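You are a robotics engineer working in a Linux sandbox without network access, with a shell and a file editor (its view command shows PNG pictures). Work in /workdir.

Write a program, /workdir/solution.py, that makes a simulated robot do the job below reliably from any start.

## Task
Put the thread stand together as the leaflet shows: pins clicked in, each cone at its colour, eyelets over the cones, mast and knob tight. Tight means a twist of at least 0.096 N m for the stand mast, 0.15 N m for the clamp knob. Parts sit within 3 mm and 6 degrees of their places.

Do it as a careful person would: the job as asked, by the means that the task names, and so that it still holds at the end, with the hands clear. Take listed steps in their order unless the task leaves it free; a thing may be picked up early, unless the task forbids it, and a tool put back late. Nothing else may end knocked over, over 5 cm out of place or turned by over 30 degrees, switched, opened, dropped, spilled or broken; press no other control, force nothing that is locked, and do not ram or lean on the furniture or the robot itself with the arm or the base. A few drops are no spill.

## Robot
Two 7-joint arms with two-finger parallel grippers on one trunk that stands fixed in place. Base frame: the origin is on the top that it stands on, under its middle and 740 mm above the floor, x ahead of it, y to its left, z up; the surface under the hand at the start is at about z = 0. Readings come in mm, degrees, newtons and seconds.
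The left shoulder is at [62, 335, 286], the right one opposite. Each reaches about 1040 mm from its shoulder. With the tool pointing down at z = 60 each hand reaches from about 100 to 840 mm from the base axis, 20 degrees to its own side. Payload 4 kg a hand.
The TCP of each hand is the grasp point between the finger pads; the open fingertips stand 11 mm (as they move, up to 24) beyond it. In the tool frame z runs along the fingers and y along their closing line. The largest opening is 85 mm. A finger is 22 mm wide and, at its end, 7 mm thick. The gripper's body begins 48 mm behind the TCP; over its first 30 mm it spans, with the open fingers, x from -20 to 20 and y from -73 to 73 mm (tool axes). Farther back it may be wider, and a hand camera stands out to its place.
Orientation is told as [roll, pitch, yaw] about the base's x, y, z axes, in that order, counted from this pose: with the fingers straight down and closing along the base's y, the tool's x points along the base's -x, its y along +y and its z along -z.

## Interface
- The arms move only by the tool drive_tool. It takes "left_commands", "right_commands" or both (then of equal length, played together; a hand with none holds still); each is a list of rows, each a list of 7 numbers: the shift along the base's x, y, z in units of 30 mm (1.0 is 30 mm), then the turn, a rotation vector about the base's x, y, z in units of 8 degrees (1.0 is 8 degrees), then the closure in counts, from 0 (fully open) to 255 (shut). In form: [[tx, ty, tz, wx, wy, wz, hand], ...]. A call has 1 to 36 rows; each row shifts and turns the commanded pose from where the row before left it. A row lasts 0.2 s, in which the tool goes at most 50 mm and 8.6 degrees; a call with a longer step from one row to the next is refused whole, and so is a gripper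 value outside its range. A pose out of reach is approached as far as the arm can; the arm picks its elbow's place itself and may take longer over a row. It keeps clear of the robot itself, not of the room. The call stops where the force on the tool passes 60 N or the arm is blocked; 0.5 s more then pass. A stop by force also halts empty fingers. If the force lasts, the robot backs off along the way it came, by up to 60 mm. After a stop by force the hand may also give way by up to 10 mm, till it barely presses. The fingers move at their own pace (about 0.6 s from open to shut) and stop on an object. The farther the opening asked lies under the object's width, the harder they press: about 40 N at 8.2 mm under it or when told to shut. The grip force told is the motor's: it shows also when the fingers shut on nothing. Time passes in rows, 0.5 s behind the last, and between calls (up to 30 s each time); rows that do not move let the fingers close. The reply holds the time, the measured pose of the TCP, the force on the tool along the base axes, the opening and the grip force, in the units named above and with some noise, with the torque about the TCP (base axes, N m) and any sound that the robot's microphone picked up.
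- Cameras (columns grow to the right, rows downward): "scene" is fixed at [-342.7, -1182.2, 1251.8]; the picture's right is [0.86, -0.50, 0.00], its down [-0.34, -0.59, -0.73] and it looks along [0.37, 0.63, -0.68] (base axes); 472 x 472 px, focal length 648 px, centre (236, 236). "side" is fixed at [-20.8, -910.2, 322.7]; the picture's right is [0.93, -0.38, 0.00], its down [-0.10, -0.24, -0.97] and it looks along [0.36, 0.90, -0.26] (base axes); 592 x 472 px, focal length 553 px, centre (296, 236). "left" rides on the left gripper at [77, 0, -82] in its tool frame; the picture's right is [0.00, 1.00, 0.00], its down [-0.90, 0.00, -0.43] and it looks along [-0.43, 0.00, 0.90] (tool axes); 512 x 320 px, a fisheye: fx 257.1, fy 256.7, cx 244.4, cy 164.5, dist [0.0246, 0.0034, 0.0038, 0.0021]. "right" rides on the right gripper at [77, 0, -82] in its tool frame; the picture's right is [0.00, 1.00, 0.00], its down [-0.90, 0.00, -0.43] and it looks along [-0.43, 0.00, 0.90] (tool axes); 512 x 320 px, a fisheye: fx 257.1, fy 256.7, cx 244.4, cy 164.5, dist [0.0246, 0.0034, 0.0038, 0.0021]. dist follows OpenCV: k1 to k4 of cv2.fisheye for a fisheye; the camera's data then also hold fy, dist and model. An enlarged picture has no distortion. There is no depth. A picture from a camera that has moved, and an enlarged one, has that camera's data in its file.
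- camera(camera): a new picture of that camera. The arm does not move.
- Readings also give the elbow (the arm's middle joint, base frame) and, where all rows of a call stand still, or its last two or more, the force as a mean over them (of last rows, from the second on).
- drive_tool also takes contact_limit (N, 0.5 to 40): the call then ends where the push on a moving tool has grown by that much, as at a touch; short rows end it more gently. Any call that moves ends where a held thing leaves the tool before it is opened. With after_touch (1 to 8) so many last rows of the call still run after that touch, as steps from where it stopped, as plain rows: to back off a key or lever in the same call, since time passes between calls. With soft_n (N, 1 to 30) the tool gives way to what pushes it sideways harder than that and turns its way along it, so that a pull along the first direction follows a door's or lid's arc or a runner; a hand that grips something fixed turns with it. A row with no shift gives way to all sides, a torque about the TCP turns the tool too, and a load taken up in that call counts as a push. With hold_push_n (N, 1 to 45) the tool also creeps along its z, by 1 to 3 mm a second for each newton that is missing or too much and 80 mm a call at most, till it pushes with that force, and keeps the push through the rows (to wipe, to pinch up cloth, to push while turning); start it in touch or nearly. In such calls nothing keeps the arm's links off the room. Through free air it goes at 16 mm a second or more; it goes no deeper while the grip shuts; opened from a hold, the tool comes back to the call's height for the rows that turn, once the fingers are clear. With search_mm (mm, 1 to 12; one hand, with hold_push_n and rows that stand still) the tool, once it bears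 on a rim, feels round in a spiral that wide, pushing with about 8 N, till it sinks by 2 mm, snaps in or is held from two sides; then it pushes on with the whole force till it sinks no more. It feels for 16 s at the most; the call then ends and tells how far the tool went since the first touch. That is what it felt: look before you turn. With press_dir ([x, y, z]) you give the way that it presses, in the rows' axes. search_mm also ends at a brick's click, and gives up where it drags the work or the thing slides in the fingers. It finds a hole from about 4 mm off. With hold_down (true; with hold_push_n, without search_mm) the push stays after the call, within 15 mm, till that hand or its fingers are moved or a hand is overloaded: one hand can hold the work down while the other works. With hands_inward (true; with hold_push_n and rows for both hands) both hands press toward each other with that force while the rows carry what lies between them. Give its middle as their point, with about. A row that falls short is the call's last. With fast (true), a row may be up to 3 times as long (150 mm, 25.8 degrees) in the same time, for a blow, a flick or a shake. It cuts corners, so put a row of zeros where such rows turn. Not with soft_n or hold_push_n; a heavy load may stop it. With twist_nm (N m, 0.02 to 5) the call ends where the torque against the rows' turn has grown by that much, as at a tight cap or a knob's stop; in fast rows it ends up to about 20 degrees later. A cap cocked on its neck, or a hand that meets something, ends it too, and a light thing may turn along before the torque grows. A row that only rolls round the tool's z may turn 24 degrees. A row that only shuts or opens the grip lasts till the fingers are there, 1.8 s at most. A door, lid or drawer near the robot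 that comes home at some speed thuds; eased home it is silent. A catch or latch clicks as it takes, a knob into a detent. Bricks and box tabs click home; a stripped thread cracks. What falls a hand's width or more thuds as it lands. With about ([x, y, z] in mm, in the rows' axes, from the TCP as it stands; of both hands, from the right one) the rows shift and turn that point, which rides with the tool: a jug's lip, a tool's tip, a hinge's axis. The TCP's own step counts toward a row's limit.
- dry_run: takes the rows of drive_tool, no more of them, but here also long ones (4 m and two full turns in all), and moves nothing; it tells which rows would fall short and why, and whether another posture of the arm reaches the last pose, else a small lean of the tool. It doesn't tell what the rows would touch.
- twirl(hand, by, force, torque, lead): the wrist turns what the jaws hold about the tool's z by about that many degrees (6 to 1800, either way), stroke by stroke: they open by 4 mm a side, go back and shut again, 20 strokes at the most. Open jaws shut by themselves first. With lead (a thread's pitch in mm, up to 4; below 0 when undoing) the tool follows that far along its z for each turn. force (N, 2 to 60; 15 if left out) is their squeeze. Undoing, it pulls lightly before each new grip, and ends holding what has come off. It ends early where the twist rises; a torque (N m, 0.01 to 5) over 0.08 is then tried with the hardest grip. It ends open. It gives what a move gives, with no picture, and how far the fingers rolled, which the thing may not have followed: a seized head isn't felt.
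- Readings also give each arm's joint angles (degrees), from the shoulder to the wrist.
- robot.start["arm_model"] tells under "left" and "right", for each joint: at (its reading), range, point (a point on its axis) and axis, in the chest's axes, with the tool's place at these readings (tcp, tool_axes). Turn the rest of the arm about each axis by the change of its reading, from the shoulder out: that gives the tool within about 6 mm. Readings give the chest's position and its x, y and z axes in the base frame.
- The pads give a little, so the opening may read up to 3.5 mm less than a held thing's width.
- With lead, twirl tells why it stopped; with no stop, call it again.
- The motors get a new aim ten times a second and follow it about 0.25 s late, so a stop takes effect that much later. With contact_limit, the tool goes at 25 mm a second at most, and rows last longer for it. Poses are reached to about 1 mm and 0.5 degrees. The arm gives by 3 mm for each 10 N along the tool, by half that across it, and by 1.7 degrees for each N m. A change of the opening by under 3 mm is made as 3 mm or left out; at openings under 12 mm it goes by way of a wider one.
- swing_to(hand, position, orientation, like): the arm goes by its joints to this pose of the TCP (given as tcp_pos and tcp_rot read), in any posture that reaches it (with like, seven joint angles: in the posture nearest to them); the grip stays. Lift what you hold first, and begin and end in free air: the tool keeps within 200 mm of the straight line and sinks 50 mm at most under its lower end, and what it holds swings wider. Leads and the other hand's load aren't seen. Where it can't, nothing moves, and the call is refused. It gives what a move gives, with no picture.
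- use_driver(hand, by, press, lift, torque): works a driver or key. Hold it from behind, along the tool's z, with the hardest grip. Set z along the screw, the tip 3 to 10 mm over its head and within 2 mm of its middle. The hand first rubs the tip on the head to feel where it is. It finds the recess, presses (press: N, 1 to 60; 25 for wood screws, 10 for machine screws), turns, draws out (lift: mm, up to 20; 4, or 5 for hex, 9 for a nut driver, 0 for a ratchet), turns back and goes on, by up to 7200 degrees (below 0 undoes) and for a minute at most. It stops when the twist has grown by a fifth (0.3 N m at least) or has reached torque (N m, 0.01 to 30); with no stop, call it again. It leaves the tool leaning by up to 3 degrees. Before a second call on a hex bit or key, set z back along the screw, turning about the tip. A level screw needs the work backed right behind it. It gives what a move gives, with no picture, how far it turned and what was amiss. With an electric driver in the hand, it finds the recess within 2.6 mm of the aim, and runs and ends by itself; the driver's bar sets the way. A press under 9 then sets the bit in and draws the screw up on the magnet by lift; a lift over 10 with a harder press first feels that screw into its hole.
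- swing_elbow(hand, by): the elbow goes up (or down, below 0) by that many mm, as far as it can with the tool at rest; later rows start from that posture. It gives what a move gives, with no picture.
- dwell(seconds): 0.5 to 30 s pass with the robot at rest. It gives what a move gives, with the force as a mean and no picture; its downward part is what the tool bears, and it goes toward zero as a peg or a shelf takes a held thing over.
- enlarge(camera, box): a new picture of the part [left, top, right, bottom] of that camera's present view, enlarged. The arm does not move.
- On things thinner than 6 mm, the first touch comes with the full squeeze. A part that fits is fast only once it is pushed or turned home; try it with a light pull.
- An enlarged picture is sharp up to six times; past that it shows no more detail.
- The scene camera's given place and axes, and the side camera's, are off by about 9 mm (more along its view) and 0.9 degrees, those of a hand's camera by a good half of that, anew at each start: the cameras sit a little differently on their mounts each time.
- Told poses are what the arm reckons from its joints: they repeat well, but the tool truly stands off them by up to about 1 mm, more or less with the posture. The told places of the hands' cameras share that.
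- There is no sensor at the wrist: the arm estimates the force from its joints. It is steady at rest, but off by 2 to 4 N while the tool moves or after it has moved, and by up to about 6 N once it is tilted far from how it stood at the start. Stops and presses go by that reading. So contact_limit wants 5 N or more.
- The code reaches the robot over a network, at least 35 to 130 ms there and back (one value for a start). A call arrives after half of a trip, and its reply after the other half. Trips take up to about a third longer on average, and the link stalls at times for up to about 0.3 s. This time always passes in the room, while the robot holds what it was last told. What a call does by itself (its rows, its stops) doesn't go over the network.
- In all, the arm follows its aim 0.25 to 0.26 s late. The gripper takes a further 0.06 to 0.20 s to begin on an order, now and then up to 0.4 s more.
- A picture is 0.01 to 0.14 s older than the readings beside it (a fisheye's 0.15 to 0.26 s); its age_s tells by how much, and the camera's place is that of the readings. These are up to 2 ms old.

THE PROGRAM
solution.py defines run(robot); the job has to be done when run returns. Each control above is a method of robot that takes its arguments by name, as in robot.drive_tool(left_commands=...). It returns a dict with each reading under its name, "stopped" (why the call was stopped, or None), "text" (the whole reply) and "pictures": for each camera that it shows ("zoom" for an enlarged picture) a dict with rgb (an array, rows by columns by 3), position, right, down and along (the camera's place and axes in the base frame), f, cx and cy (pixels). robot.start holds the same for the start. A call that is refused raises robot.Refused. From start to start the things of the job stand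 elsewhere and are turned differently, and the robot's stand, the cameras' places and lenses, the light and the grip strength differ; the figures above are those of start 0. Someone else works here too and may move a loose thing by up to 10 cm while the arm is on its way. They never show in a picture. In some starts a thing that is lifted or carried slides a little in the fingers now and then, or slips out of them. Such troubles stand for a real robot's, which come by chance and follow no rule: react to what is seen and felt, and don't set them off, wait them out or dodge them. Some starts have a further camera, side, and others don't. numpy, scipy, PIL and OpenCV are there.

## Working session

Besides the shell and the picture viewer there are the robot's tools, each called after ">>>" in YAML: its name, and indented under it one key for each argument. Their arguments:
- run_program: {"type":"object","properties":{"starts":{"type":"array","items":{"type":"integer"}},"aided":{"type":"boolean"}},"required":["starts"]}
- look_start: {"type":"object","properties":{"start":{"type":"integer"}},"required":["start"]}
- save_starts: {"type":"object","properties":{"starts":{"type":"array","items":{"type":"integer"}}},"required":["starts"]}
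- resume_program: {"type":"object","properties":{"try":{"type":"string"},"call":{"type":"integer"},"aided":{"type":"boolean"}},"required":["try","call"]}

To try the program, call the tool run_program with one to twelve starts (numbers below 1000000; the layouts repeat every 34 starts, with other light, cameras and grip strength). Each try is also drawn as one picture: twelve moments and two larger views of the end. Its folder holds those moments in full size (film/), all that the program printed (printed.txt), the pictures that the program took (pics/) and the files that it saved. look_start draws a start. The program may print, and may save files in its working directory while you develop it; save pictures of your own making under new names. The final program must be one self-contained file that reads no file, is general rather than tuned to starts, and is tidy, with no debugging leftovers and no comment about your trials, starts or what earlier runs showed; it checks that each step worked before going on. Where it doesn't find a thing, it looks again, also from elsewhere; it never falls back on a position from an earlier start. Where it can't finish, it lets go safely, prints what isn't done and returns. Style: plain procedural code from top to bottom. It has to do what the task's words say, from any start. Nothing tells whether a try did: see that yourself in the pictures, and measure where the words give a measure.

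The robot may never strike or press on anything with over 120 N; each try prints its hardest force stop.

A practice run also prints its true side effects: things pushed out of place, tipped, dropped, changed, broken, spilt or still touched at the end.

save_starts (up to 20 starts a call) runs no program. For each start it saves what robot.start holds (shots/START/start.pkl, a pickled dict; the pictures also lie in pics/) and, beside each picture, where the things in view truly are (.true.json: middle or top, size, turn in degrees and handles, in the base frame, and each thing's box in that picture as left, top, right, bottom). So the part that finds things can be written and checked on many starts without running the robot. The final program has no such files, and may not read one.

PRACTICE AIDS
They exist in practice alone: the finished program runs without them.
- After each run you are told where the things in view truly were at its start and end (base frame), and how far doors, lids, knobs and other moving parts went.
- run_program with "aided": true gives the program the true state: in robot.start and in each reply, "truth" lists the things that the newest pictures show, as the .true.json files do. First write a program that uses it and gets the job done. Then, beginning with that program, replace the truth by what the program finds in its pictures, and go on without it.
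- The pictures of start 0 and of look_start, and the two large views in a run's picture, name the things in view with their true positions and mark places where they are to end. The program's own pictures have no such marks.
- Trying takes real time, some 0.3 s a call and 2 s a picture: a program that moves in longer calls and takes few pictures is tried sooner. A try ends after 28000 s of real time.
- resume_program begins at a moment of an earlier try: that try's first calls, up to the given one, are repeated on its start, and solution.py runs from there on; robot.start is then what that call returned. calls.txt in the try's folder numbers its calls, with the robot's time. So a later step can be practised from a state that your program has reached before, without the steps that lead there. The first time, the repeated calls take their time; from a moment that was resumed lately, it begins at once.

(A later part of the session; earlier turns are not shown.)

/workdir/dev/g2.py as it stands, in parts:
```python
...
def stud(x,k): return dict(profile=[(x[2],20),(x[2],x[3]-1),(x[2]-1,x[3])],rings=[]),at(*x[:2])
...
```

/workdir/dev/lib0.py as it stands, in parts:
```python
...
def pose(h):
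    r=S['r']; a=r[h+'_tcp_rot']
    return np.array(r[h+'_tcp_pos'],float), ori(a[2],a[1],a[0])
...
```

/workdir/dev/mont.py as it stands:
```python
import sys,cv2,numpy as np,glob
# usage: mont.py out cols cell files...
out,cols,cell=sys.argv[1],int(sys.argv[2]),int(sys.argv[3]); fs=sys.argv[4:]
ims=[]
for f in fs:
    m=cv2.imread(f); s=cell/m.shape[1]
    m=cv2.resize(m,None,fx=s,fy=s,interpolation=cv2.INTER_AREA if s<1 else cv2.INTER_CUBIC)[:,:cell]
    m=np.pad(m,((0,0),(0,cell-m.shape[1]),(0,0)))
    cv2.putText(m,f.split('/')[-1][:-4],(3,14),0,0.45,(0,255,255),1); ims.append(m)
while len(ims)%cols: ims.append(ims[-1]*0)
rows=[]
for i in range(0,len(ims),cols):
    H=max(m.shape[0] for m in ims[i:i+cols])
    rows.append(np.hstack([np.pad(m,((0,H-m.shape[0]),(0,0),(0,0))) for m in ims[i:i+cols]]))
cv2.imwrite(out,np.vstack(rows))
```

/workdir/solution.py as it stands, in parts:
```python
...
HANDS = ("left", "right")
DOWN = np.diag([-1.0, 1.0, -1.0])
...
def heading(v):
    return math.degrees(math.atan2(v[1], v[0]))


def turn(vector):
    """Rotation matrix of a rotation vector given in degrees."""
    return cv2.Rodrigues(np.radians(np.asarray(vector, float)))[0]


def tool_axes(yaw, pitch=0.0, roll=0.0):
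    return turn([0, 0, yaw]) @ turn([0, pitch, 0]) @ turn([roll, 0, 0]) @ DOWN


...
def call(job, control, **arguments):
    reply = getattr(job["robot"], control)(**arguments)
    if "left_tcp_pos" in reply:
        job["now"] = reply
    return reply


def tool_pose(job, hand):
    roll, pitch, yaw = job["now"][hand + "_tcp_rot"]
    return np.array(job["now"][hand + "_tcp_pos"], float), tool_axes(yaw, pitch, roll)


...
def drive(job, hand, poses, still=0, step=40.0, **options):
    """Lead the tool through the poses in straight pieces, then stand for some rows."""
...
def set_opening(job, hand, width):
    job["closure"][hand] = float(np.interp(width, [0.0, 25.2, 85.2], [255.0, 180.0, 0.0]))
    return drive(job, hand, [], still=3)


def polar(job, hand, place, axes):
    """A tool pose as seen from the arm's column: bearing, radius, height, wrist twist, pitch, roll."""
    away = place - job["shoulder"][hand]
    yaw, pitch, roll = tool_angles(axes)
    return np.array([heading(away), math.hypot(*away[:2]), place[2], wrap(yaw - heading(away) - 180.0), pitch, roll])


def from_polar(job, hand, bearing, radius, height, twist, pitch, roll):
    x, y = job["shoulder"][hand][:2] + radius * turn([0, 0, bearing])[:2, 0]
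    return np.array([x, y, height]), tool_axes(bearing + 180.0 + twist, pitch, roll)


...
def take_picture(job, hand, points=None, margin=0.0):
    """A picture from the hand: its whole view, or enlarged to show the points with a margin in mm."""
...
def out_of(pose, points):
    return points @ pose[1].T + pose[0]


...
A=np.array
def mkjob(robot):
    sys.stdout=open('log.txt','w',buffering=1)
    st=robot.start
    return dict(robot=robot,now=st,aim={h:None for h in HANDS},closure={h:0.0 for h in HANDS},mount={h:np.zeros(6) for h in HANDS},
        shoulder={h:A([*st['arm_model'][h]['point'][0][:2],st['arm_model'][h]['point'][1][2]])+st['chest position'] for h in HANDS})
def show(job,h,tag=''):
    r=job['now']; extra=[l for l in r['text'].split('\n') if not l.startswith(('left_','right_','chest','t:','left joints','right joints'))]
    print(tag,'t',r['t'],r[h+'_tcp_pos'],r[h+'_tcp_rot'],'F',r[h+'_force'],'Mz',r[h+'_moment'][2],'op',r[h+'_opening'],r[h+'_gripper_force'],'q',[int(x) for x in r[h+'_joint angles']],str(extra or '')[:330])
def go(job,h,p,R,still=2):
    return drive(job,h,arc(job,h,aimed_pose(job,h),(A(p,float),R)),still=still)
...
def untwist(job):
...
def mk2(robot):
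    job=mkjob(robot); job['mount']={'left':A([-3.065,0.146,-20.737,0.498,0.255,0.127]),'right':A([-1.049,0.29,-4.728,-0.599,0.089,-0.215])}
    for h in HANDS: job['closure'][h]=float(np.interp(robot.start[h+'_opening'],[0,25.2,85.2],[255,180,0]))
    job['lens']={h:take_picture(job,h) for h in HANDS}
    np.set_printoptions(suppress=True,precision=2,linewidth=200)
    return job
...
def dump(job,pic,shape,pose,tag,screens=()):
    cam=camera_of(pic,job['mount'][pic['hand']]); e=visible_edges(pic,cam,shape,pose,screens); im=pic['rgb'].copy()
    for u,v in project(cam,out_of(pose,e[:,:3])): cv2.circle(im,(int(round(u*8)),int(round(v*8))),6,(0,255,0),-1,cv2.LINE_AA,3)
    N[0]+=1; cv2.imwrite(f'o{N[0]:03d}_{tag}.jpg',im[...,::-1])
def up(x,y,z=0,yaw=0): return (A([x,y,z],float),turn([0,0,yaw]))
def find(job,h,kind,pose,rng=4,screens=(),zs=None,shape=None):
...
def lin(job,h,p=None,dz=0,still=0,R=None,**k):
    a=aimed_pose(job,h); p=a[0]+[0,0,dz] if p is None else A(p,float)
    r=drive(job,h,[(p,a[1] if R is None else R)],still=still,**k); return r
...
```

View /workdir/tmp/m.png

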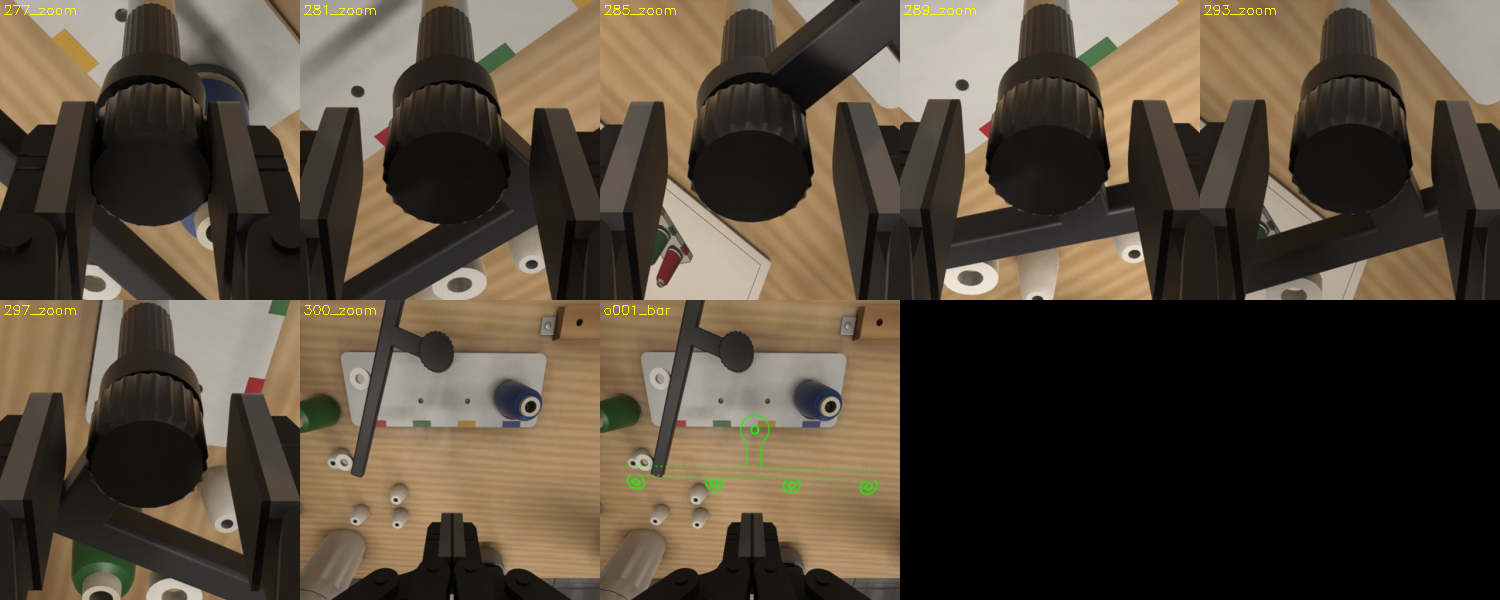

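```bash
cd /workdir
cat dev/lib1.py; python - <<'E'
import pickle
s=pickle.load(open('/workdir/shots/2/start.pkl','rb'))
for h in ('left','right'):
    m=s['arm_model'][h]
    for k in m: print(h,k,m[k])
E
cat > dev/e13.py <<'E'
def run(robot):
    job=mk2(robot); h='right'; job['closure'][h]=255; base=up(320.96,80.31,0,-90); stud=out_of(base,A([0,56,20.]))
    drive(job,h,[],still=4,hold_push_n=6,search_mm=4); show(job,h,'search')
    g='left'; base=up(321.5,81.3,0,-90); R=tool_axes(270,-50); print(R)
    tip=out_of(base,A([-88,56-37.7-6,216.])); P=tip-R[:,2]*18
    set_opening(job,g,34)
    go(job,g,P-R[:,2]*70+[0,0,40],R); show(job,g,'near'); base=find(job,g,'base',base,3); take_picture(job,g)
    tip=out_of(base,A([-88,56-37.7-6,216.])); P=tip-R[:,2]*18
    lin(job,g,P-R[:,2]*50); lin(job,g,P,step=5,contact_limit=8); show(job,g,'in'); set_opening(job,g,12); show(job,g,'fork'); take_picture(job,g); call(job,'camera',camera='scene')
    for k in range(3):
        r=call(job,'twirl',hand=h,by=1080,force=20,torque=0.22,lead=1.0); show(job,h,'twirl'); show(job,g,'fork'); print([(t['centre'],t['yaw'],t['tilt']) for t in call(job,'camera',camera='scene')['truth'] if 'bar' in t['name']])
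        take_picture(job,g)
        if 'stopped' in r['text']: break
    set_opening(job,g,34); lin(job,g,P-R[:,2]*90); go(job,g,*from_polar(job,g,10,300,450,0,0,0))
    set_opening(job,h,45); lin(job,h,dz=80); go(job,h,stud+[-30,0,340],tool_axes(180)); b=find(job,h,'bar',up(*stud[:2],220,-90),3); base=find(job,h,'base',base,3)
E
cat src/*.py dev/harness[012].py dev/e13.py > solution.py
```

```text
def joints(h): return np.array(S['r'][h+'_joint angles'],float)
def fk(h,q):
    m=S['robot'].start['arm_model'][h]; R=np.eye(3); t=np.array(S['robot'].start['chest position'],float)
    pts=[];axs=[]
    for i in range(7):
        a=np.array(m['axis'][i]); a=a/np.linalg.norm(a); p=np.array(m['point'][i])
        pts.append(R@p+t); axs.append(R@a)
        Q=cv2.Rodrigues(a*np.radians(q[i]-m['at'][i]))[0]
        t=t+R@(p-Q@p); R=R@Q
    return R@np.array(m['tcp'])+t, R@np.array(m['tool_axes']).T, np.array(pts), np.array(axs)
def ik(h,p,R,q3=0.):
    sh=np.array([60,330 if h=='left' else -330]); w=p-R[:,2]*310; d=w[:2]-sh
    az=np.degrees(np.arctan2(d[1],d[0])); sg=-1 if h=='left' else 1
    q=np.array([sg*az,20,q3,95,0,65,0.]); free=[0,1,3,4,5,6]
    _,R1,_,ax=fk(h,q); q[6]=np.degrees(np.arctan2(np.cross(R1[:,0],R[:,0])@ax[6],R1[:,0]@R[:,0]))
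    for it in range(40):
        p1,R1,pts,ax=fk(h,q); e=np.r_[p-p1,300*Rot.from_matrix(R@R1.T).as_rotvec()]
        if np.linalg.norm(e)<0.3: break
        J=np.vstack([np.cross(ax,p1-pts).T,300*ax.T])[:,free]
        dq=np.degrees(np.linalg.solve(J.T@J+100*np.eye(6),J.T@e)); q[free]+=dq*min(1,25/np.abs(dq).max())
    else: return None
    q=(q+180)%360-180; rg=np.array(S['robot'].start['arm_model'][h]['range'])
    return q if np.all((q>rg[:,0]+1)&(q<rg[:,1]-1)) else None
def rpy(R): return [float(x) for x in Rot.from_matrix(R@DOWN).as_euler('xyz',degrees=True)]
def swing(h,p,R):
    p=np.array(p,float); q=ik(h,p,R)
    if q is None: print('no ik',h,p,rpy(R)); return False
    try: call('swing_to',hand=h,position=[float(x) for x in p],orientation=rpy(R),like=[float(x) for x in q])
    except S['robot'].Refused as e: print('refused',e); return False
    return True
LOG=[]
def keep(h,pic,tag=''):
    LOG.append(dict(h=h,pic=pic,pose=pose(h),q=joints(h),tag=tag,op=S['r'][h+'_opening']))
def zoomq(h,P,half):
    pic=campic(h); u,v=project(pic,np.array(P,float))[0]; s=pic['f']*half/np.linalg.norm(P-pic['position'])
    box=[int(max(0,u-s)),int(max(0,v-s)),int(min(512,u+s)),int(min(320,v+s))]
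    return call('enlarge',camera=h,box=box)['pictures']['zoom']
import sys
def quiet(): sys.stdout=open('log.txt','w',buffering=1)
left at [1.34, 16.71, -29.77, 91.59, 8.53, 73.98, 147.45]
left range [[-175.0, 175.0], [-126.0, 126.0], [-175.0, 175.0], [2.0, 145.0], [-175.0, 175.0], [-117.0, 117.0], [-175.0, 175.0]]
left point [[60.0, 330.0, -128.3], [60.1, 335.4, 0.0], [120.8, 340.3, 201.5], [178.1, 333.5, 403.9], [344.0, 220.6, 347.3], [429.8, 165.8, 318.0], [429.7, 165.7, 150.6]]
left axis [[0.0, 0.0, -1.0], [0.0234, 0.9997, 0.0], [0.2875, -0.0067, 0.9578], [0.4957, 0.8567, -0.1428], [0.8112, -0.5154, -0.2761], [0.5362, 0.8441, -0.0002], [-0.0002, -0.0001, -1.0]]
left slides [False, False, False, False, False, False, False]
left tcp [429.7, 165.6, 8.5]
left tool_axes [[-1.0, -0.0022, 0.0002], [-0.0022, 1.0, -0.0001], [-0.0002, -0.0001, -1.0]]
right at [2.0, 23.88, -37.14, 91.97, 15.2, 69.16, 137.82]
right range [[-175.0, 175.0], [-126.0, 126.0], [-175.0, 175.0], [2.0, 145.0], [-175.0, 175.0], [-117.0, 117.0], [-175.0, 175.0]]
right point [[60.0, -330.0, -128.3], [60.2, -335.4, 0.0], [145.5, -338.8, 192.4], [226.9, -330.8, 386.3], [367.7, -195.0, 314.1], [441.0, -128.3, 276.6], [441.2, -128.1, 109.2]]
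right axis [[0.0, 0.0, 1.0], [-0.035, 0.9994, 0.0], [-0.4045, -0.0141, -0.9144], [-0.5796, 0.7774, 0.2444], [-0.6931, -0.628, 0.354], [-0.6717, 0.7408, -0.0009], [-0.002, -0.0006, 1.0]]
right slides [False, False, False, False, False, False, False]
right tcp [441.5, -128.0, -32.9]
right tool_axes [[-1.0, -0.0003, -0.002], [-0.0003, 1.0, 0.0006], [0.002, 0.0006, -1.0]]
```

>>> resume_program:
  try: "016_start2"
  call: 228
  aided: true

```text
start 2: the program ran to its end; ended at 610 s after 29 calls; force stops 0; side effects: none; picture: runs/018_start2/film.png
truly, at the start (base frame, mm): stand base middle [335.0, 80.0, 17.0], turned -90.0 degrees; felt pad middle [290.0, -293.0, 5.0], turned -124.0 degrees; cone insert middle [204.0, 188.0, 22.0], turned -39.0 degrees; thread cone middle [366.0, 535.0, 54.0], turned 103.0 degrees; felt pad middle [625.0, -297.0, 5.0], turned 156.0 degrees; cone insert middle [154.0, 277.0, 22.0], turned 62.0 degrees; thread cone middle [366.0, 306.0, 54.0], turned 84.0 degrees; felt pad middle [354.0, -183.0, 5.0], turned -168.0 degrees; cone insert middle [196.0, 123.0, 22.0], turned -46.0 degrees; thread cone middle [163.0, 434.0, 54.0], turned -14.0 degrees; felt pad middle [285.0, -439.0, 5.0], turned -68.0 degrees; cone insert middle [280.0, 294.0, 22.0], turned 51.0 degrees; thread cone middle [476.0, 302.0, 54.0], turned 166.0 degrees; guide bar middle [470.0, 108.0, 5.0], turned -87.0 degrees; spool pin middle [495.0, -110.0, 56.0], turned 0.0 degrees; spool pin middle [495.0, -155.0, 56.0], turned 0.0 degrees
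truly, at the end (base frame, mm): stand base middle [335.0, 80.0, 17.0], turned -90.0 degrees; felt pad middle [290.0, -293.0, 5.0], turned -124.0 degrees; cone insert middle [204.0, 188.0, 22.0], turned -39.0 degrees; thread cone middle [366.0, 535.0, 54.0], turned 103.0 degrees; felt pad middle [625.0, -297.0, 5.0], turned 156.0 degrees; cone insert middle [154.0, 277.0, 22.0], turned 62.0 degrees; thread cone middle [366.0, 306.0, 54.0], turned 84.0 degrees; felt pad middle [321.0, -40.0, 25.0], turned -140.0 degrees; cone insert middle [145.0, 191.0, 22.0], turned -39.0 degrees; thread cone middle [163.0, 434.0, 54.0], turned -14.0 degrees; felt pad middle [285.0, -439.0, 5.0], turned -68.0 degrees; cone insert middle [280.0, 294.0, 22.0], turned 51.0 degrees; thread cone middle [321.0, -39.0, 83.0], turned 167.0 degrees; guide bar middle [351.0, 81.0, 225.0], turned -91.0 degrees; spool pin middle [495.0, -155.0, 56.0], turned 0.0 degrees; spool pin middle [495.0, -200.0, 56.0], turned 0.0 degrees
```

```bash
cd /workdir; R=$(ls -d runs/* | tail -1); echo $R; cut -c1-400 $R/log.txt; tail -1 $R/calls.txt; python dev/mont.py tmp/m.png 4 390 $(ls $R/pics/*left.png | tail -3) $(ls $R/pics/*scene.png | tail -2) $R/o*.jpg
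```

```text
runs/018_start2
search t 427.1 [377.4, 81.3, 263.4] [-0.1, 0.1, -129.9] F [-1.7, 1.3, 0.8] Mz -0.02 op 25.6 26.8 q [54, 30, 3, 73, -1, 76, 0] ['the right tool went since the first touch: [-1.6, 0.0, -6.1]', 'stopped in row 4 (right hand): it sank and bears again, or is held from two sides; the commanded pose is now the measured one']
[[ 0.    1.   -0.  ]
 [ 0.64 -0.   -0.77]
 [-0.77  0.   -0.64]]
near t 432.6 [333.9, 236.7, 312.2] [-0.2, -50.1, -89.8] F [-1.3, -2.7, -1.4] Mz 0.22 op 34.1 0.1 q [-41, 8, -14, 118, -41, 82, -46] 
find base [321.82  81.99   0.  ] -89.76 d [0.32 0.69 0.  ] share 0.81
in t 436.7 [333.8, 183.5, 227.5] [-0.2, -50.1, -89.9] F [-2.3, -2.3, -1.2] Mz 0.28 op 34.1 0.1 q [-35, 17, -20, 130, -49, 61, -39] 
fork t 438.2 [334.2, 183.7, 227.6] [-0.1, -50.1, -89.6] F [-2.7, -2.4, -2.1] Mz 0.3 op 12.3 0.9 q [-35, 17, -20, 130, -49, 60, -39] ['stopped in row 3 (left hand): the held thing left the tool; the commanded pose is now the measured one']
twirl t 500.9 [377.0, 80.8, 260.1] [-0.3, -0.8, 40.3] F [-1.5, 1.3, 1.0] Mz 0.1 op 38.7 0.1 q [75, 33, 40, 75, -20, 77, -175] ['fingers rolled: 910.0', 'strokes: 6']
fork t 500.9 [334.2, 183.7, 227.6] [-0.1, -50.1, -89.6] F [-2.9, -2.4, -0.9] Mz 0.25 op 12.3 1.8 q [-35, 17, -20, 130, -49, 60, -39] ['fingers rolled: 910.0', 'strokes: 6']
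[([351.0, 80.0, 224.0], -89.0, 4)]
twirl t 560.2 [376.4, 80.8, 257.9] [-0.7, -0.6, 39.9] F [-0.9, 1.1, 0.8] Mz -0.02 op 38.7 0.1 q [75, 33, 41, 75, -21, 77, -175] ['fingers rolled: 720.0', 'strokes: 5']
fork t 560.2 [334.2, 183.7, 227.6] [-0.1, -50.1, -89.7] F [-2.9, -2.6, -0.9] Mz 0.22 op 12.3 0.6 q [-35, 17, -20, 130, -49, 60, -39] ['fingers rolled: 720.0', 'strokes: 5']
[([351.0, 80.0, 225.0], -89.0, 4)]
twirl t 598.6 [376.5, 81.2, 257.4] [0.2, 1.2, -161.8] F [-0.6, 1.3, -1.0] Mz -0.04 op 38.7 0.0 q [52, 30, -1, 75, 1, 73, -35] ['fingers rolled: 253.0', 'strokes: 4', 'stopped: the twist at the wrist rose to the torque asked for']
fork t 598.6 [334.1, 183.3, 229.0] [-0.1, -50.1, -89.5] F [-1.6, -4.1, 3.3] Mz 0.29 op 12.3 1.4 q [-35, 17, -20, 130, -49, 61, -39] ['fingers rolled: 253.0', 'strokes: 4', 'stopped: the twist at the wrist rose to the torque asked for']
[([351.0, 80.0, 225.0], -90.0, 2)]
find bar [377.28  81.27 220.  ] -91.42 d [0.32 0.96 0.  ] share 0.73
find base [320.46  81.07   0.  ] -89.9 d [-1.37 -0.92  0.  ] share 0.84
257 610.4 s enlarge
```

View /workdir/tmp/m.png

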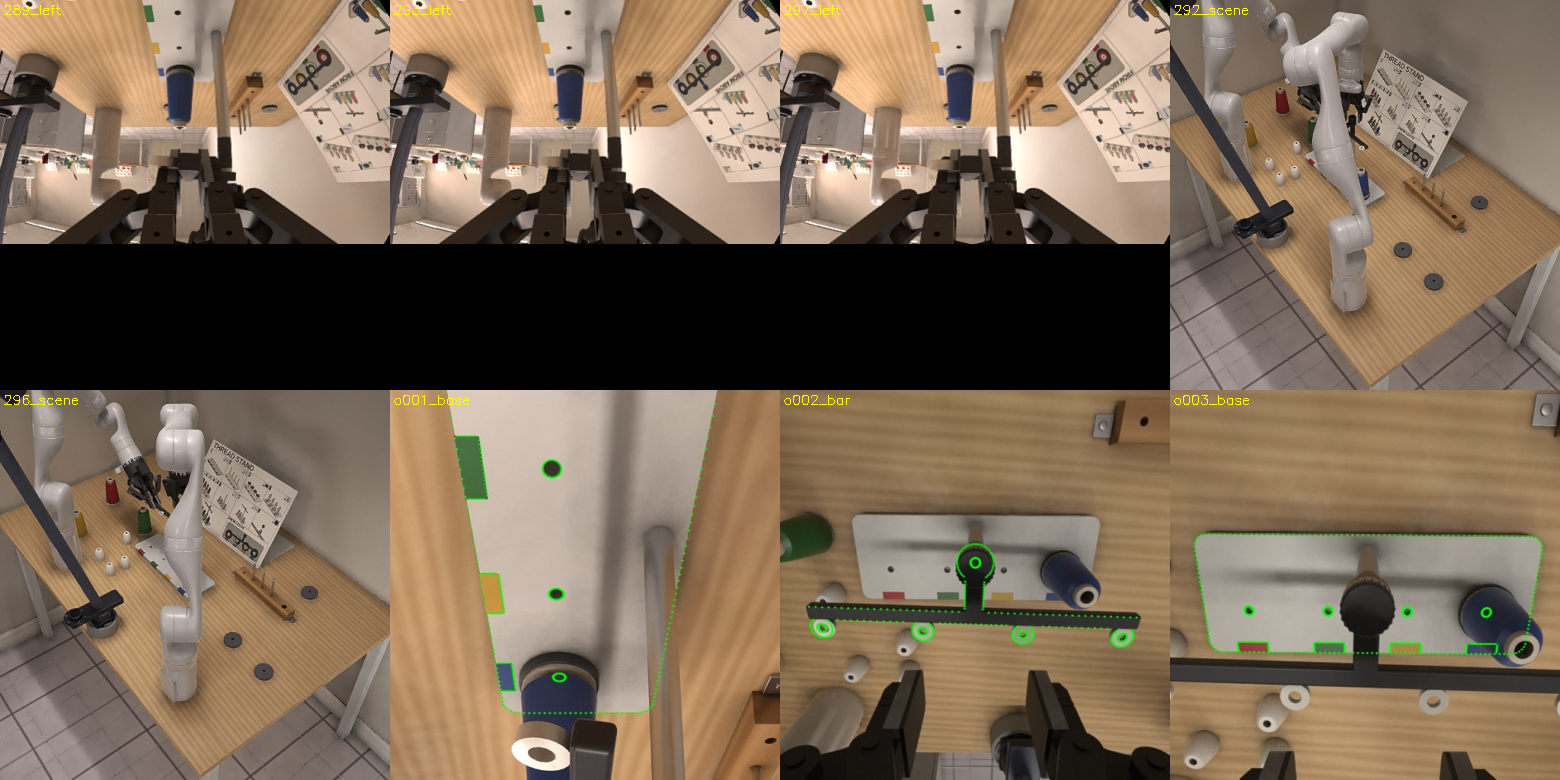

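```bash
cd /workdir
cat > dev/c1.py <<'E'
def wrist_ok(job,h,pose):
    w=pose[0]-309.5*pose[1][:,2]; return 255<np.linalg.norm(w-job['shoulder'][h])<715
def run(robot):
    t0=time.time(); job=mkjob(robot); job['lens']={h:dict(robot.start['pictures'][h],tool=tool_pose(job,h)) for h in HANDS}
    truth=list(robot.start['truth']); untwist(job); D=[]
    def keep(tag,*a):
        p=take_picture(job,h,*a); p['tag']=tag; p['q']=job['now'][h+'_joint angles']; D.append(p)
    for h in HANDS:
        s=1 if h=='left' else -1
        for x,y,pit in ((360,330,0),(600,330,20),(560,60,20),(260,40,0)):
            q=polar(job,h,A([x,s*y,430.]),DOWN); go(job,h,*from_polar(job,h,q[0],q[1],430,0,pit,0)); show(job,h,'survey'); keep('survey')
        go(job,h,*from_polar(job,h,0,300,480,0,0,0))
    t=[t for t in truth if t['name']=='stand base'][0]; c=A([*t['centre'][:2],20.]); ax=turn([0,0,t['yaw']])[:,0]
    for h in HANDS:
        b=heading(c-job['shoulder'][h])
        for off,tw,dist,pit in ((0,0,300,0),(70,-80,260,0),(-70,-80,150,0),(0,0,130,0),(0,0,190,-22),(70,80,150,0),(-70,80,260,0),(0,0,280,15)):
            R=tool_axes(b+180+tw,pit); P=c+off*ax; p=P-R[:,2]*dist
            if not wrist_ok(job,h,(p,R)): print('skip'); continue
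            go(job,h,p,R); show(job,h,'cal'); keep('base',P+A([-60*ax,60*ax]),70)
        go(job,h,*from_polar(job,h,0,300,480,0,0,0))
    t1=time.time(); r=robot.dry_run(left_commands=[[3,-3,-5,0,0,5,0],[-9,4,-9,0,0,0,0]]); print(r, time.time()-t1)
    t1=time.time(); r=robot.dry_run(left_commands=[[3,-3,-2,0,0,1,0]]); print(r, time.time()-t1)
    pickle.dump(dict(D=D,truth=truth,shoulder=job['shoulder'],lens=job['lens']),open('geo.pkl','wb')); print('real',time.time()-t0)
E
cat src/*.py dev/harness[012].py dev/c1.py > solution.py; python - <<'E'
import json,glob
for k in range(34):
    T={}
    for f in glob.glob(f'/workdir/shots/{k}/pics/*.true.json'):
        d=json.load(open(f))
        for t in d if isinstance(d,list) else d['things']: T[(t['name'],*t['centre'])]=t
    b=[t for t in T.values() if 'base' in t['name']][0]; p=[t for t in T.values() if 'pin' in t['name']]; g=[t for t in T.values() if 'bar' in t['name']]
    print(k,b['centre'][:2],b['yaw'],'pin',p and p[0]['centre'][:2],'bar',g and (g[0]['centre'][:2],g[0]['yaw']))
E
```

```text
0 [216.0, 14.0] 52.0 pin [495.0, -210.0] bar ([460.0, -2.0], -94.0)
1 [288.0, 71.0] -90.0 pin [445.0, -160.0] bar ([416.0, 30.0], 84.0)
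2 [335.0, 80.0] -90.0 pin [495.0, -110.0] bar ([470.0, 108.0], -87.0)
3 [333.0, -21.0] -91.0 pin [495.0, -210.0] bar ([461.0, 6.0], -87.0)
4 [304.0, 101.0] -78.0 pin [495.0, -160.0] bar ([470.0, 64.0], 82.0)
5 [383.0, 5.0] -179.0 pin [240.0, -145.0] bar ([450.0, -114.0], -180.0)
6 [285.0, 30.0] -90.0 pin [445.0, -160.0] bar ([430.0, 33.0], -80.0)
7 [326.0, 104.0] -93.0 pin [495.0, -110.0] bar ([489.0, 100.0], -88.0)
8 [335.0, -20.0] -90.0 pin [495.0, -210.0] bar ([459.0, -1.0], -88.0)
9 [287.0, -20.0] -107.0 pin [495.0, -210.0] bar ([489.0, -14.0], -84.0)
10 [331.0, -148.0] -84.0 pin [495.0, -310.0] bar ([467.0, -74.0], -92.0)
11 [222.0, 62.0] 51.0 pin [495.0, -110.0] bar ([432.0, 118.0], -87.0)
12 [337.0, -27.0] -92.0 pin [495.0, -210.0] bar ([484.0, -13.0], -99.0)
13 [335.0, 30.0] -90.0 pin [495.0, -160.0] bar ([476.0, 69.0], -100.0)
14 [234.0, -19.0] 41.0 pin [495.0, -210.0] bar ([485.0, -40.0], -89.0)
15 [289.0, 131.0] -89.0 pin [445.0, -60.0] bar ([409.0, 155.0], -88.0)
16 [328.0, 81.0] -86.0 pin [495.0, -110.0] bar ([469.0, 163.0], -96.0)
17 [319.0, 59.0] -92.0 pin [495.0, -110.0] bar ([477.0, 89.0], -97.0)
18 [274.0, -15.0] 121.0 pin [495.0, -210.0] bar ([483.0, -29.0], -90.0)
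19 [292.0, 83.0] -89.0 pin [445.0, -110.0] bar ([414.0, 100.0], -90.0)
20 [285.0, 30.0] -90.0 pin [445.0, -160.0] bar ([401.0, 38.0], -89.0)
21 [334.0, -60.0] -89.0 pin [495.0, -260.0] bar ([469.0, -83.0], -86.0)
22 [289.0, -37.0] -92.0 pin [495.0, -210.0] bar ([472.0, 41.0], -75.0)
23 [345.0, -7.0] -91.0 pin [495.0, -160.0] bar ([474.0, 66.0], -91.0)
24 [252.0, 47.0] -88.0 pin [495.0, -60.0] bar ([464.0, 150.0], -90.0)
25 [343.0, 65.0] -90.0 pin [495.0, -110.0] bar ([492.0, 99.0], -85.0)
26 [293.0, 127.0] -93.0 pin [445.0, -60.0] bar ([414.0, 150.0], -90.0)
27 [339.0, 83.0] 91.0 pin [495.0, -110.0] bar ([477.0, 117.0], -79.0)
28 [338.0, 22.0] -89.0 pin [495.0, -160.0] bar ([463.0, 44.0], -93.0)
29 [233.0, 38.0] -97.0 pin [495.0, -110.0] bar ([428.0, 66.0], 58.0)
30 [347.0, -127.0] -91.0 pin [495.0, -310.0] bar ([464.0, -100.0], -90.0)
31 [307.0, -4.0] -90.0 pin [495.0, -210.0] bar ([458.0, -10.0], -86.0)
32 [335.0, 30.0] -90.0 pin [495.0, -160.0] bar ([458.0, 51.0], -89.0)
33 [289.0, 30.0] -89.0 pin [445.0, -160.0] bar ([427.0, 53.0], -90.0)
```

>>> run_program:
  starts: [0,5,9,15,29,30,35,52]
  aided: true

```text
start 0: the program ran to its end; ended at 94 s after 62 calls; force stops 0; side effects: none; picture: runs/019_start0/film.png
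truly, at the start (base frame, mm): stand base middle [216.0, 14.0, 17.0], turned 52.0 degrees; felt pad middle [388.0, -282.0, 5.0], turned -48.0 degrees; cone insert middle [240.0, 320.0, 22.0], turned 89.0 degrees; thread cone middle [425.0, 405.0, 54.0], turned -7.0 degrees; felt pad middle [217.0, -375.0, 5.0], turned -36.0 degrees; cone insert middle [210.0, 241.0, 22.0], turned -120.0 degrees; thread cone middle [564.0, 153.0, 54.0], turned 84.0 degrees; felt pad middle [211.0, -244.0, 5.0], turned -50.0 degrees; cone insert middle [464.0, 321.0, 22.0], turned 19.0 degrees; thread cone middle [256.0, 397.0, 54.0], turned -129.0 degrees; felt pad middle [330.0, -455.0, 5.0], turned 40.0 degrees; cone insert middle [537.0, 298.0, 22.0], turned -7.0 degrees; thread cone middle [446.0, 186.0, 54.0], turned 76.0 degrees; guide bar middle [460.0, -2.0, 5.0], turned -94.0 degrees; spool pin middle [495.0, -210.0, 56.0], turned 0.0 degrees; spool pin middle [495.0, -255.0, 56.0], turned 0.0 degrees
truly, at the end (base frame, mm): stand base middle [216.0, 14.0, 17.0], turned 52.0 degrees; felt pad middle [388.0, -282.0, 5.0], turned -48.0 degrees; cone insert middle [240.0, 320.0, 22.0], turned 89.0 degrees; thread cone middle [425.0, 405.0, 54.0], turned -7.0 degrees; felt pad middle [217.0, -375.0, 5.0], turned -36.0 degrees; cone insert middle [210.0, 241.0, 22.0], turned -120.0 degrees; thread cone middle [564.0, 153.0, 54.0], turned 84.0 degrees; felt pad middle [211.0, -244.0, 5.0], turned -50.0 degrees; cone insert middle [464.0, 321.0, 22.0], turned 19.0 degrees; thread cone middle [256.0, 397.0, 54.0], turned -129.0 degrees; felt pad middle [330.0, -455.0, 5.0], turned 40.0 degrees; cone insert middle [537.0, 298.0, 22.0], turned -7.0 degrees; thread cone middle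 [446.0, 186.0, 54.0], turned 76.0 degrees; guide bar middle [460.0, -2.0, 5.0], turned -94.0 degrees; spool pin middle [495.0, -210.0, 56.0], turned 0.0 degrees; spool pin middle [495.0, -255.0, 56.0], turned 0.0 degrees

start 5: the program ran to its end; ended at 94 s after 62 calls; force stops 0; side effects: none; picture: runs/019_start5/film.png
truly, at the start (base frame, mm): stand base middle [383.0, 5.0, 17.0], turned -179.0 degrees; felt pad middle [-91.0, 32.0, 5.0], turned 95.0 degrees; cone insert middle [501.0, 120.0, 22.0], turned 148.0 degrees; thread cone middle [839.0, -94.0, 54.0], turned 162.0 degrees; felt pad middle [187.0, -336.0, 5.0], turned 149.0 degrees; cone insert middle [759.0, 14.0, 22.0], turned -119.0 degrees; thread cone middle [632.0, -133.0, 54.0], turned -170.0 degrees; felt pad middle [250.0, 149.0, 5.0], turned 118.0 degrees; cone insert middle [473.0, 185.0, 22.0], turned -3.0 degrees; thread cone middle [652.0, 15.0, 54.0], turned -66.0 degrees; felt pad middle [158.0, 247.0, 5.0], turned -150.0 degrees; cone insert middle [722.0, 222.0, 22.0], turned 127.0 degrees; thread cone middle [720.0, -96.0, 54.0], turned -69.0 degrees; guide bar middle [450.0, -114.0, 5.0], turned -180.0 degrees; spool pin middle [240.0, -145.0, 56.0], turned -90.0 degrees; spool pin middle [195.0, -145.0, 56.0], turned -90.0 degrees
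truly, at the end (base frame, mm): stand base middle [383.0, 5.0, 17.0], turned -179.0 degrees; felt pad middle [-91.0, 32.0, 5.0], turned 95.0 degrees; cone insert middle [501.0, 120.0, 22.0], turned 148.0 degrees; thread cone middle [839.0, -94.0, 54.0], turned 162.0 degrees; felt pad middle [187.0, -336.0, 5.0], turned 149.0 degrees; cone insert middle [759.0, 14.0, 22.0], turned -119.0 degrees; thread cone middle [632.0, -133.0, 54.0], turned -170.0 degrees; felt pad middle [250.0, 149.0, 5.0], turned 118.0 degrees; cone insert middle [473.0, 185.0, 22.0], turned -3.0 degrees; thread cone middle [652.0, 15.0, 54.0], turned -66.0 degrees; felt pad middle [158.0, 247.0, 5.0], turned -150.0 degrees; cone insert middle [722.0, 222.0, 22.0], turned 127.0 degrees; thread cone middle [720.0, -96.0, 54.0], turned -69.0 degrees; guide bar middle [450.0, -114.0, 5.0], turned -180.0 degrees; spool pin middle [240.0, -145.0, 56.0], turned -90.0 degrees; spool pin middle [195.0, -145.0, 56.0], turned -90.0 degrees

start 9: the program ran to its end; ended at 95 s after 62 calls; force stops 0; side effects: none; picture: runs/019_start9/film.png
truly, at the start (base frame, mm): stand base middle [287.0, -20.0, 17.0], turned -107.0 degrees; felt pad middle [358.0, -272.0, 5.0], turned -139.0 degrees; cone insert middle [354.0, 414.0, 22.0], turned 32.0 degrees; thread cone middle [589.0, 383.0, 54.0], turned 39.0 degrees; felt pad middle [228.0, -254.0, 5.0], turned -73.0 degrees; cone insert middle [449.0, 155.0, 22.0], turned 5.0 degrees; thread cone middle [379.0, 247.0, 54.0], turned 13.0 degrees; felt pad middle [279.0, -378.0, 5.0], turned -7.0 degrees; cone insert middle [105.0, 164.0, 22.0], turned -120.0 degrees; thread cone middle [210.0, 471.0, 54.0], turned -77.0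 degrees; felt pad middle [599.0, -370.0, 5.0], turned 107.0 degrees; cone insert middle [218.0, 320.0, 22.0], turned 113.0 degrees; thread cone middle [469.0, 314.0, 54.0], turned -119.0 degrees; guide bar middle [489.0, -14.0, 5.0], turned -84.0 degrees; spool pin middle [495.0, -210.0, 56.0], turned 0.0 degrees; spool pin middle [495.0, -255.0, 56.0], turned 0.0 degrees
truly, at the end (base frame, mm): stand base middle [287.0, -20.0, 17.0], turned -107.0 degrees; felt pad middle [358.0, -272.0, 5.0], turned -139.0 degrees; cone insert middle [354.0, 414.0, 22.0], turned 32.0 degrees; thread cone middle [589.0, 383.0, 54.0], turned 39.0 degrees; felt pad middle [228.0, -254.0, 5.0], turned -73.0 degrees; cone insert middle [449.0, 155.0, 22.0], turned 5.0 degrees; thread cone middle [379.0, 247.0, 54.0], turned 13.0 degrees; felt pad middle [279.0, -378.0, 5.0], turned -7.0 degrees; cone insert middle [105.0, 164.0, 22.0], turned -120.0 degrees; thread cone middle [210.0, 471.0, 54.0], turned -77.0 degrees; felt pad middle [599.0, -370.0, 5.0], turned 107.0 degrees; cone insert middle [218.0, 320.0, 22.0], turned 113.0 degrees; thread cone middle [469.0, 314.0, 54.0], turned -119.0 degrees; guide bar middle [489.0, -14.0, 5.0], turned -84.0 degrees; spool pin middle [495.0, -210.0, 56.0], turned 0.0 degrees; spool pin middle [495.0, -255.0, 56.0], turned 0.0 degrees

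start 15: the program ran to its end; ended at 99 s after 60 calls; force stops 0; side effects: none; picture: runs/019_start15/film.png
truly, at the start (base frame, mm): stand base middle [289.0, 131.0, 17.0], turned -89.0 degrees; felt pad middle [170.0, -259.0, 5.0], turned 153.0 degrees; cone insert middle [169.0, 49.0, 22.0], turned 84.0 degrees; thread cone middle [356.0, 557.0, 54.0], turned 86.0 degrees; felt pad middle [161.0, -88.0, 5.0], turned 47.0 degrees; cone insert middle [160.0, 241.0, 22.0], turned 108.0 degrees; thread cone middle [305.0, 376.0, 54.0], turned 21.0 degrees; felt pad middle [310.0, -267.0, 5.0], turned 135.0 degrees; cone insert middle [181.0, 343.0, 22.0], turned 179.0 degrees; thread cone middle [235.0, 558.0, 54.0], turned 84.0 degrees; felt pad middle [353.0, -166.0, 5.0], turned 19.0 degrees; cone insert middle [499.0, 493.0, 22.0], turned 11.0 degrees; thread cone middle [467.0, 415.0, 54.0], turned -11.0 degrees; guide bar middle [409.0, 155.0, 5.0], turned -88.0 degrees; spool pin middle [445.0, -60.0, 56.0], turned 0.0 degrees; spool pin middle [445.0, -105.0, 56.0], turned 0.0 degrees
truly, at the end (base frame, mm): stand base middle [289.0, 131.0, 17.0], turned -89.0 degrees; felt pad middle [170.0, -259.0, 5.0], turned 153.0 degrees; cone insert middle [169.0, 49.0, 22.0], turned 84.0 degrees; thread cone middle [356.0, 557.0, 54.0], turned 86.0 degrees; felt pad middle [161.0, -88.0, 5.0], turned 47.0 degrees; cone insert middle [160.0, 241.0, 22.0], turned 108.0 degrees; thread cone middle [305.0, 376.0, 54.0], turned 21.0 degrees; felt pad middle [310.0, -267.0, 5.0], turned 135.0 degrees; cone insert middle [181.0, 343.0, 22.0], turned 179.0 degrees; thread cone middle [235.0, 558.0, 54.0], turned 84.0 degrees; felt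 pad middle [353.0, -166.0, 5.0], turned 19.0 degrees; cone insert middle [499.0, 493.0, 22.0], turned 11.0 degrees; thread cone middle [467.0, 415.0, 54.0], turned -11.0 degrees; guide bar middle [409.0, 155.0, 5.0], turned -88.0 degrees; spool pin middle [445.0, -60.0, 56.0], turned 0.0 degrees; spool pin middle [445.0, -105.0, 56.0], turned 0.0 degrees

start 29: the program ran to its end; ended at 96 s after 62 calls; force stops 0; side effects: none; picture: runs/019_start29/film.png
truly, at the start (base frame, mm): stand base middle [233.0, 38.0, 17.0], turned -97.0 degrees; felt pad middle [410.0, -132.0, 5.0], turned 74.0 degrees; cone insert middle [504.0, 352.0, 22.0], turned 38.0 degrees; thread cone middle [390.0, 561.0, 54.0], turned 58.0 degrees; felt pad middle [90.0, -182.0, 5.0], turned -30.0 degrees; cone insert middle [291.0, 295.0, 22.0], turned -69.0 degrees; thread cone middle [500.0, 277.0, 54.0], turned 82.0 degrees; felt pad middle [371.0, -357.0, 5.0], turned -23.0 degrees; cone insert middle [599.0, 483.0, 22.0], turned -49.0 degrees; thread cone middle [169.0, 471.0, 54.0], turned -32.0 degrees; felt pad middle [256.0, -283.0, 5.0], turned -2.0 degrees; cone insert middle [470.0, 585.0, 22.0], turned -88.0 degrees; thread cone middle [305.0, 385.0, 54.0], turned 56.0 degrees; guide bar middle [428.0, 66.0, 5.0], turned 58.0 degrees; spool pin middle [495.0, -110.0, 56.0], turned 0.0 degrees; spool pin middle [495.0, -155.0, 56.0], turned 0.0 degrees
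truly, at the end (base frame, mm): stand base middle [233.0, 38.0, 17.0], turned -97.0 degrees; felt pad middle [410.0, -132.0, 5.0], turned 74.0 degrees; cone insert middle [504.0, 352.0, 22.0], turned 38.0 degrees; thread cone middle [390.0, 561.0, 54.0], turned 58.0 degrees; felt pad middle [90.0, -182.0, 5.0], turned -30.0 degrees; cone insert middle [291.0, 295.0, 22.0], turned -69.0 degrees; thread cone middle [500.0, 277.0, 54.0], turned 82.0 degrees; felt pad middle [371.0, -357.0, 5.0], turned -23.0 degrees; cone insert middle [599.0, 483.0, 22.0], turned -49.0 degrees; thread cone middle [169.0, 471.0, 54.0], turned -32.0 degrees; felt pad middle [256.0, -283.0, 5.0], turned -2.0 degrees; cone insert middle [470.0, 585.0, 22.0], turned -88.0 degrees; thread cone middle [305.0, 385.0, 54.0], turned 56.0 degrees; guide bar middle [428.0, 66.0, 5.0], turned 58.0 degrees; spool pin middle [495.0, -110.0, 56.0], turned 0.0 degrees; spool pin middle [495.0, -155.0, 56.0], turned 0.0 degrees

start 30: the program ran to its end; ended at 96 s after 60 calls; force stops 0; side effects: none; picture: runs/019_start30/film.png
truly, at the start (base frame, mm): stand base middle [347.0, -127.0, 17.0], turned -91.0 degrees; felt pad middle [220.0, -240.0, 5.0], turned -124.0 degrees; cone insert middle [532.0, 122.0, 22.0], turned 65.0 degrees; thread cone middle [346.0, 351.0, 54.0], turned -70.0 degrees; felt pad middle [323.0, -464.0, 5.0], turned -17.0 degrees; cone insert middle [142.0, 233.0, 22.0], turned 160.0 degrees; thread cone middle [416.0, 110.0, 54.0], turned -79.0 degrees; felt pad middle [373.0, -374.0, 5.0], turned -81.0 degrees; cone insert middle [438.0, 322.0, 22.0], turned -88.0 degrees; thread cone middle [241.0, 180.0, 54.0], turned 28.0 degrees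; felt pad middle [300.0, -621.0, 5.0], turned -109.0 degrees; cone insert middle [243.0, -13.0, 22.0], turned 4.0 degrees; thread cone middle [380.0, 192.0, 54.0], turned -104.0 degrees; guide bar middle [464.0, -100.0, 5.0], turned -90.0 degrees; spool pin middle [495.0, -310.0, 56.0], turned 0.0 degrees; spool pin middle [495.0, -355.0, 56.0], turned 0.0 degrees
truly, at the end (base frame, mm): stand base middle [347.0, -127.0, 17.0], turned -91.0 degrees; felt pad middle [220.0, -240.0, 5.0], turned -124.0 degrees; cone insert middle [532.0, 122.0, 22.0], turned 65.0 degrees; thread cone middle [346.0, 351.0, 54.0], turned -70.0 degrees; felt pad middle [323.0, -464.0, 5.0], turned -17.0 degrees; cone insert middle [142.0, 233.0, 22.0], turned 160.0 degrees; thread cone middle [416.0, 110.0, 54.0], turned -79.0 degrees; felt pad middle [373.0, -374.0, 5.0], turned -81.0 degrees; cone insert middle [438.0, 322.0, 22.0], turned -88.0 degrees; thread cone middle [241.0, 180.0, 54.0], turned 28.0 degrees; felt pad middle [300.0, -621.0, 5.0], turned -109.0 degrees; cone insert middle [243.0, -13.0, 22.0], turned 4.0 degrees; thread cone middle [380.0, 192.0, 54.0], turned -104.0 degrees; guide bar middle [464.0, -100.0, 5.0], turned -90.0 degrees; spool pin middle [495.0, -310.0, 56.0], turned 0.0 degrees; spool pin middle [495.0, -355.0, 56.0], turned 0.0 degrees

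start 35: the program ran to its end; ended at 94 s after 62 calls; force stops 0; side effects: none; picture: runs/019_start35/film.png
truly, at the start (base frame, mm): stand base middle [288.0, 71.0, 17.0], turned -90.0 degrees; felt pad middle [74.0, -197.0, 5.0], turned 18.0 degrees; cone insert middle [305.0, 367.0, 22.0], turned -55.0 degrees; thread cone middle [469.0, 471.0, 54.0], turned -38.0 degrees; felt pad middle [180.0, -327.0, 5.0], turned -16.0 degrees; cone insert middle [150.0, 93.0, 22.0], turned -27.0 degrees; thread cone middle [266.0, 293.0, 54.0], turned 8.0 degrees; felt pad middle [218.0, -211.0, 5.0], turned 3.0 degrees; cone insert middle [150.0, 1.0, 22.0], turned -178.0 degrees; thread cone middle [168.0, 283.0, 54.0], turned 26.0 degrees; felt pad middle [112.0, -79.0, 5.0], turned -171.0 degrees; cone insert middle [150.0, 374.0, 22.0], turned -102.0 degrees; thread cone middle [430.0, 311.0, 54.0], turned -108.0 degrees; guide bar middle [416.0, 30.0, 5.0], turned 84.0 degrees; spool pin middle [445.0, -160.0, 56.0], turned 0.0 degrees; spool pin middle [445.0, -205.0, 56.0], turned 0.0 degrees
truly, at the end (base frame, mm): stand base middle [288.0, 71.0, 17.0], turned -90.0 degrees; felt pad middle [74.0, -197.0, 5.0], turned 18.0 degrees; cone insert middle [305.0, 367.0, 22.0], turned -55.0 degrees; thread cone middle [469.0, 471.0, 54.0], turned -38.0 degrees; felt pad middle [180.0, -327.0, 5.0], turned -16.0 degrees; cone insert middle [150.0, 93.0, 22.0], turned -27.0 degrees; thread cone middle [266.0, 293.0, 54.0], turned 8.0 degrees; felt pad middle [218.0, -211.0, 5.0], turned 3.0 degrees; cone insert middle [150.0, 1.0, 22.0], turned -178.0 degrees; thread cone middle [168.0, 283.0, 54.0], turned 26.0 degrees; felt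 pad middle [112.0, -79.0, 5.0], turned -171.0 degrees; cone insert middle [150.0, 374.0, 22.0], turned -102.0 degrees; thread cone middle [430.0, 311.0, 54.0], turned -108.0 degrees; guide bar middle [416.0, 30.0, 5.0], turned 84.0 degrees; spool pin middle [445.0, -160.0, 56.0], turned 0.0 degrees; spool pin middle [445.0, -205.0, 56.0], turned 0.0 degrees

start 52: the program ran to its end; ended at 95 s after 62 calls; force stops 0; side effects: none; picture: runs/019_start52/film.png
truly, at the start (base frame, mm): stand base middle [274.0, -15.0, 17.0], turned 121.0 degrees; felt pad middle [308.0, -268.0, 5.0], turned 10.0 degrees; cone insert middle [344.0, 361.0, 22.0], turned 110.0 degrees; thread cone middle [558.0, 415.0, 54.0], turned 67.0 degrees; felt pad middle [581.0, -368.0, 5.0], turned -36.0 degrees; cone insert middle [391.0, 250.0, 22.0], turned -105.0 degrees; thread cone middle [468.0, 185.0, 54.0], turned 147.0 degrees; felt pad middle [404.0, -309.0, 5.0], turned 61.0 degrees; cone insert middle [255.0, 226.0, 22.0], turned -37.0 degrees; thread cone middle [345.0, 450.0, 54.0], turned -33.0 degrees; felt pad middle [366.0, -420.0, 5.0], turned 119.0 degrees; cone insert middle [589.0, 301.0, 22.0], turned -138.0 degrees; thread cone middle [470.0, 366.0, 54.0], turned -89.0 degrees; guide bar middle [483.0, -29.0, 5.0], turned -90.0 degrees; spool pin middle [495.0, -210.0, 56.0], turned 0.0 degrees; spool pin middle [495.0, -255.0, 56.0], turned 0.0 degrees
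truly, at the end (base frame, mm): stand base middle [274.0, -15.0, 17.0], turned 121.0 degrees; felt pad middle [308.0, -268.0, 5.0], turned 10.0 degrees; cone insert middle [344.0, 361.0, 22.0], turned 110.0 degrees; thread cone middle [558.0, 415.0, 54.0], turned 67.0 degrees; felt pad middle [581.0, -368.0, 5.0], turned -36.0 degrees; cone insert middle [391.0, 250.0, 22.0], turned -105.0 degrees; thread cone middle [468.0, 185.0, 54.0], turned 147.0 degrees; felt pad middle [404.0, -309.0, 5.0], turned 61.0 degrees; cone insert middle [255.0, 226.0, 22.0], turned -37.0 degrees; thread cone middle [345.0, 450.0, 54.0], turned -33.0 degrees; felt pad middle [366.0, -420.0, 5.0], turned 119.0 degrees; cone insert middle [589.0, 301.0, 22.0], turned -138.0 degrees; thread cone middle [470.0, 366.0, 54.0], turned -89.0 degrees; guide bar middle [483.0, -29.0, 5.0], turned -90.0 degrees; spool pin middle [495.0, -210.0, 56.0], turned 0.0 degrees; spool pin middle [495.0, -255.0, 56.0], turned 0.0 degrees
```

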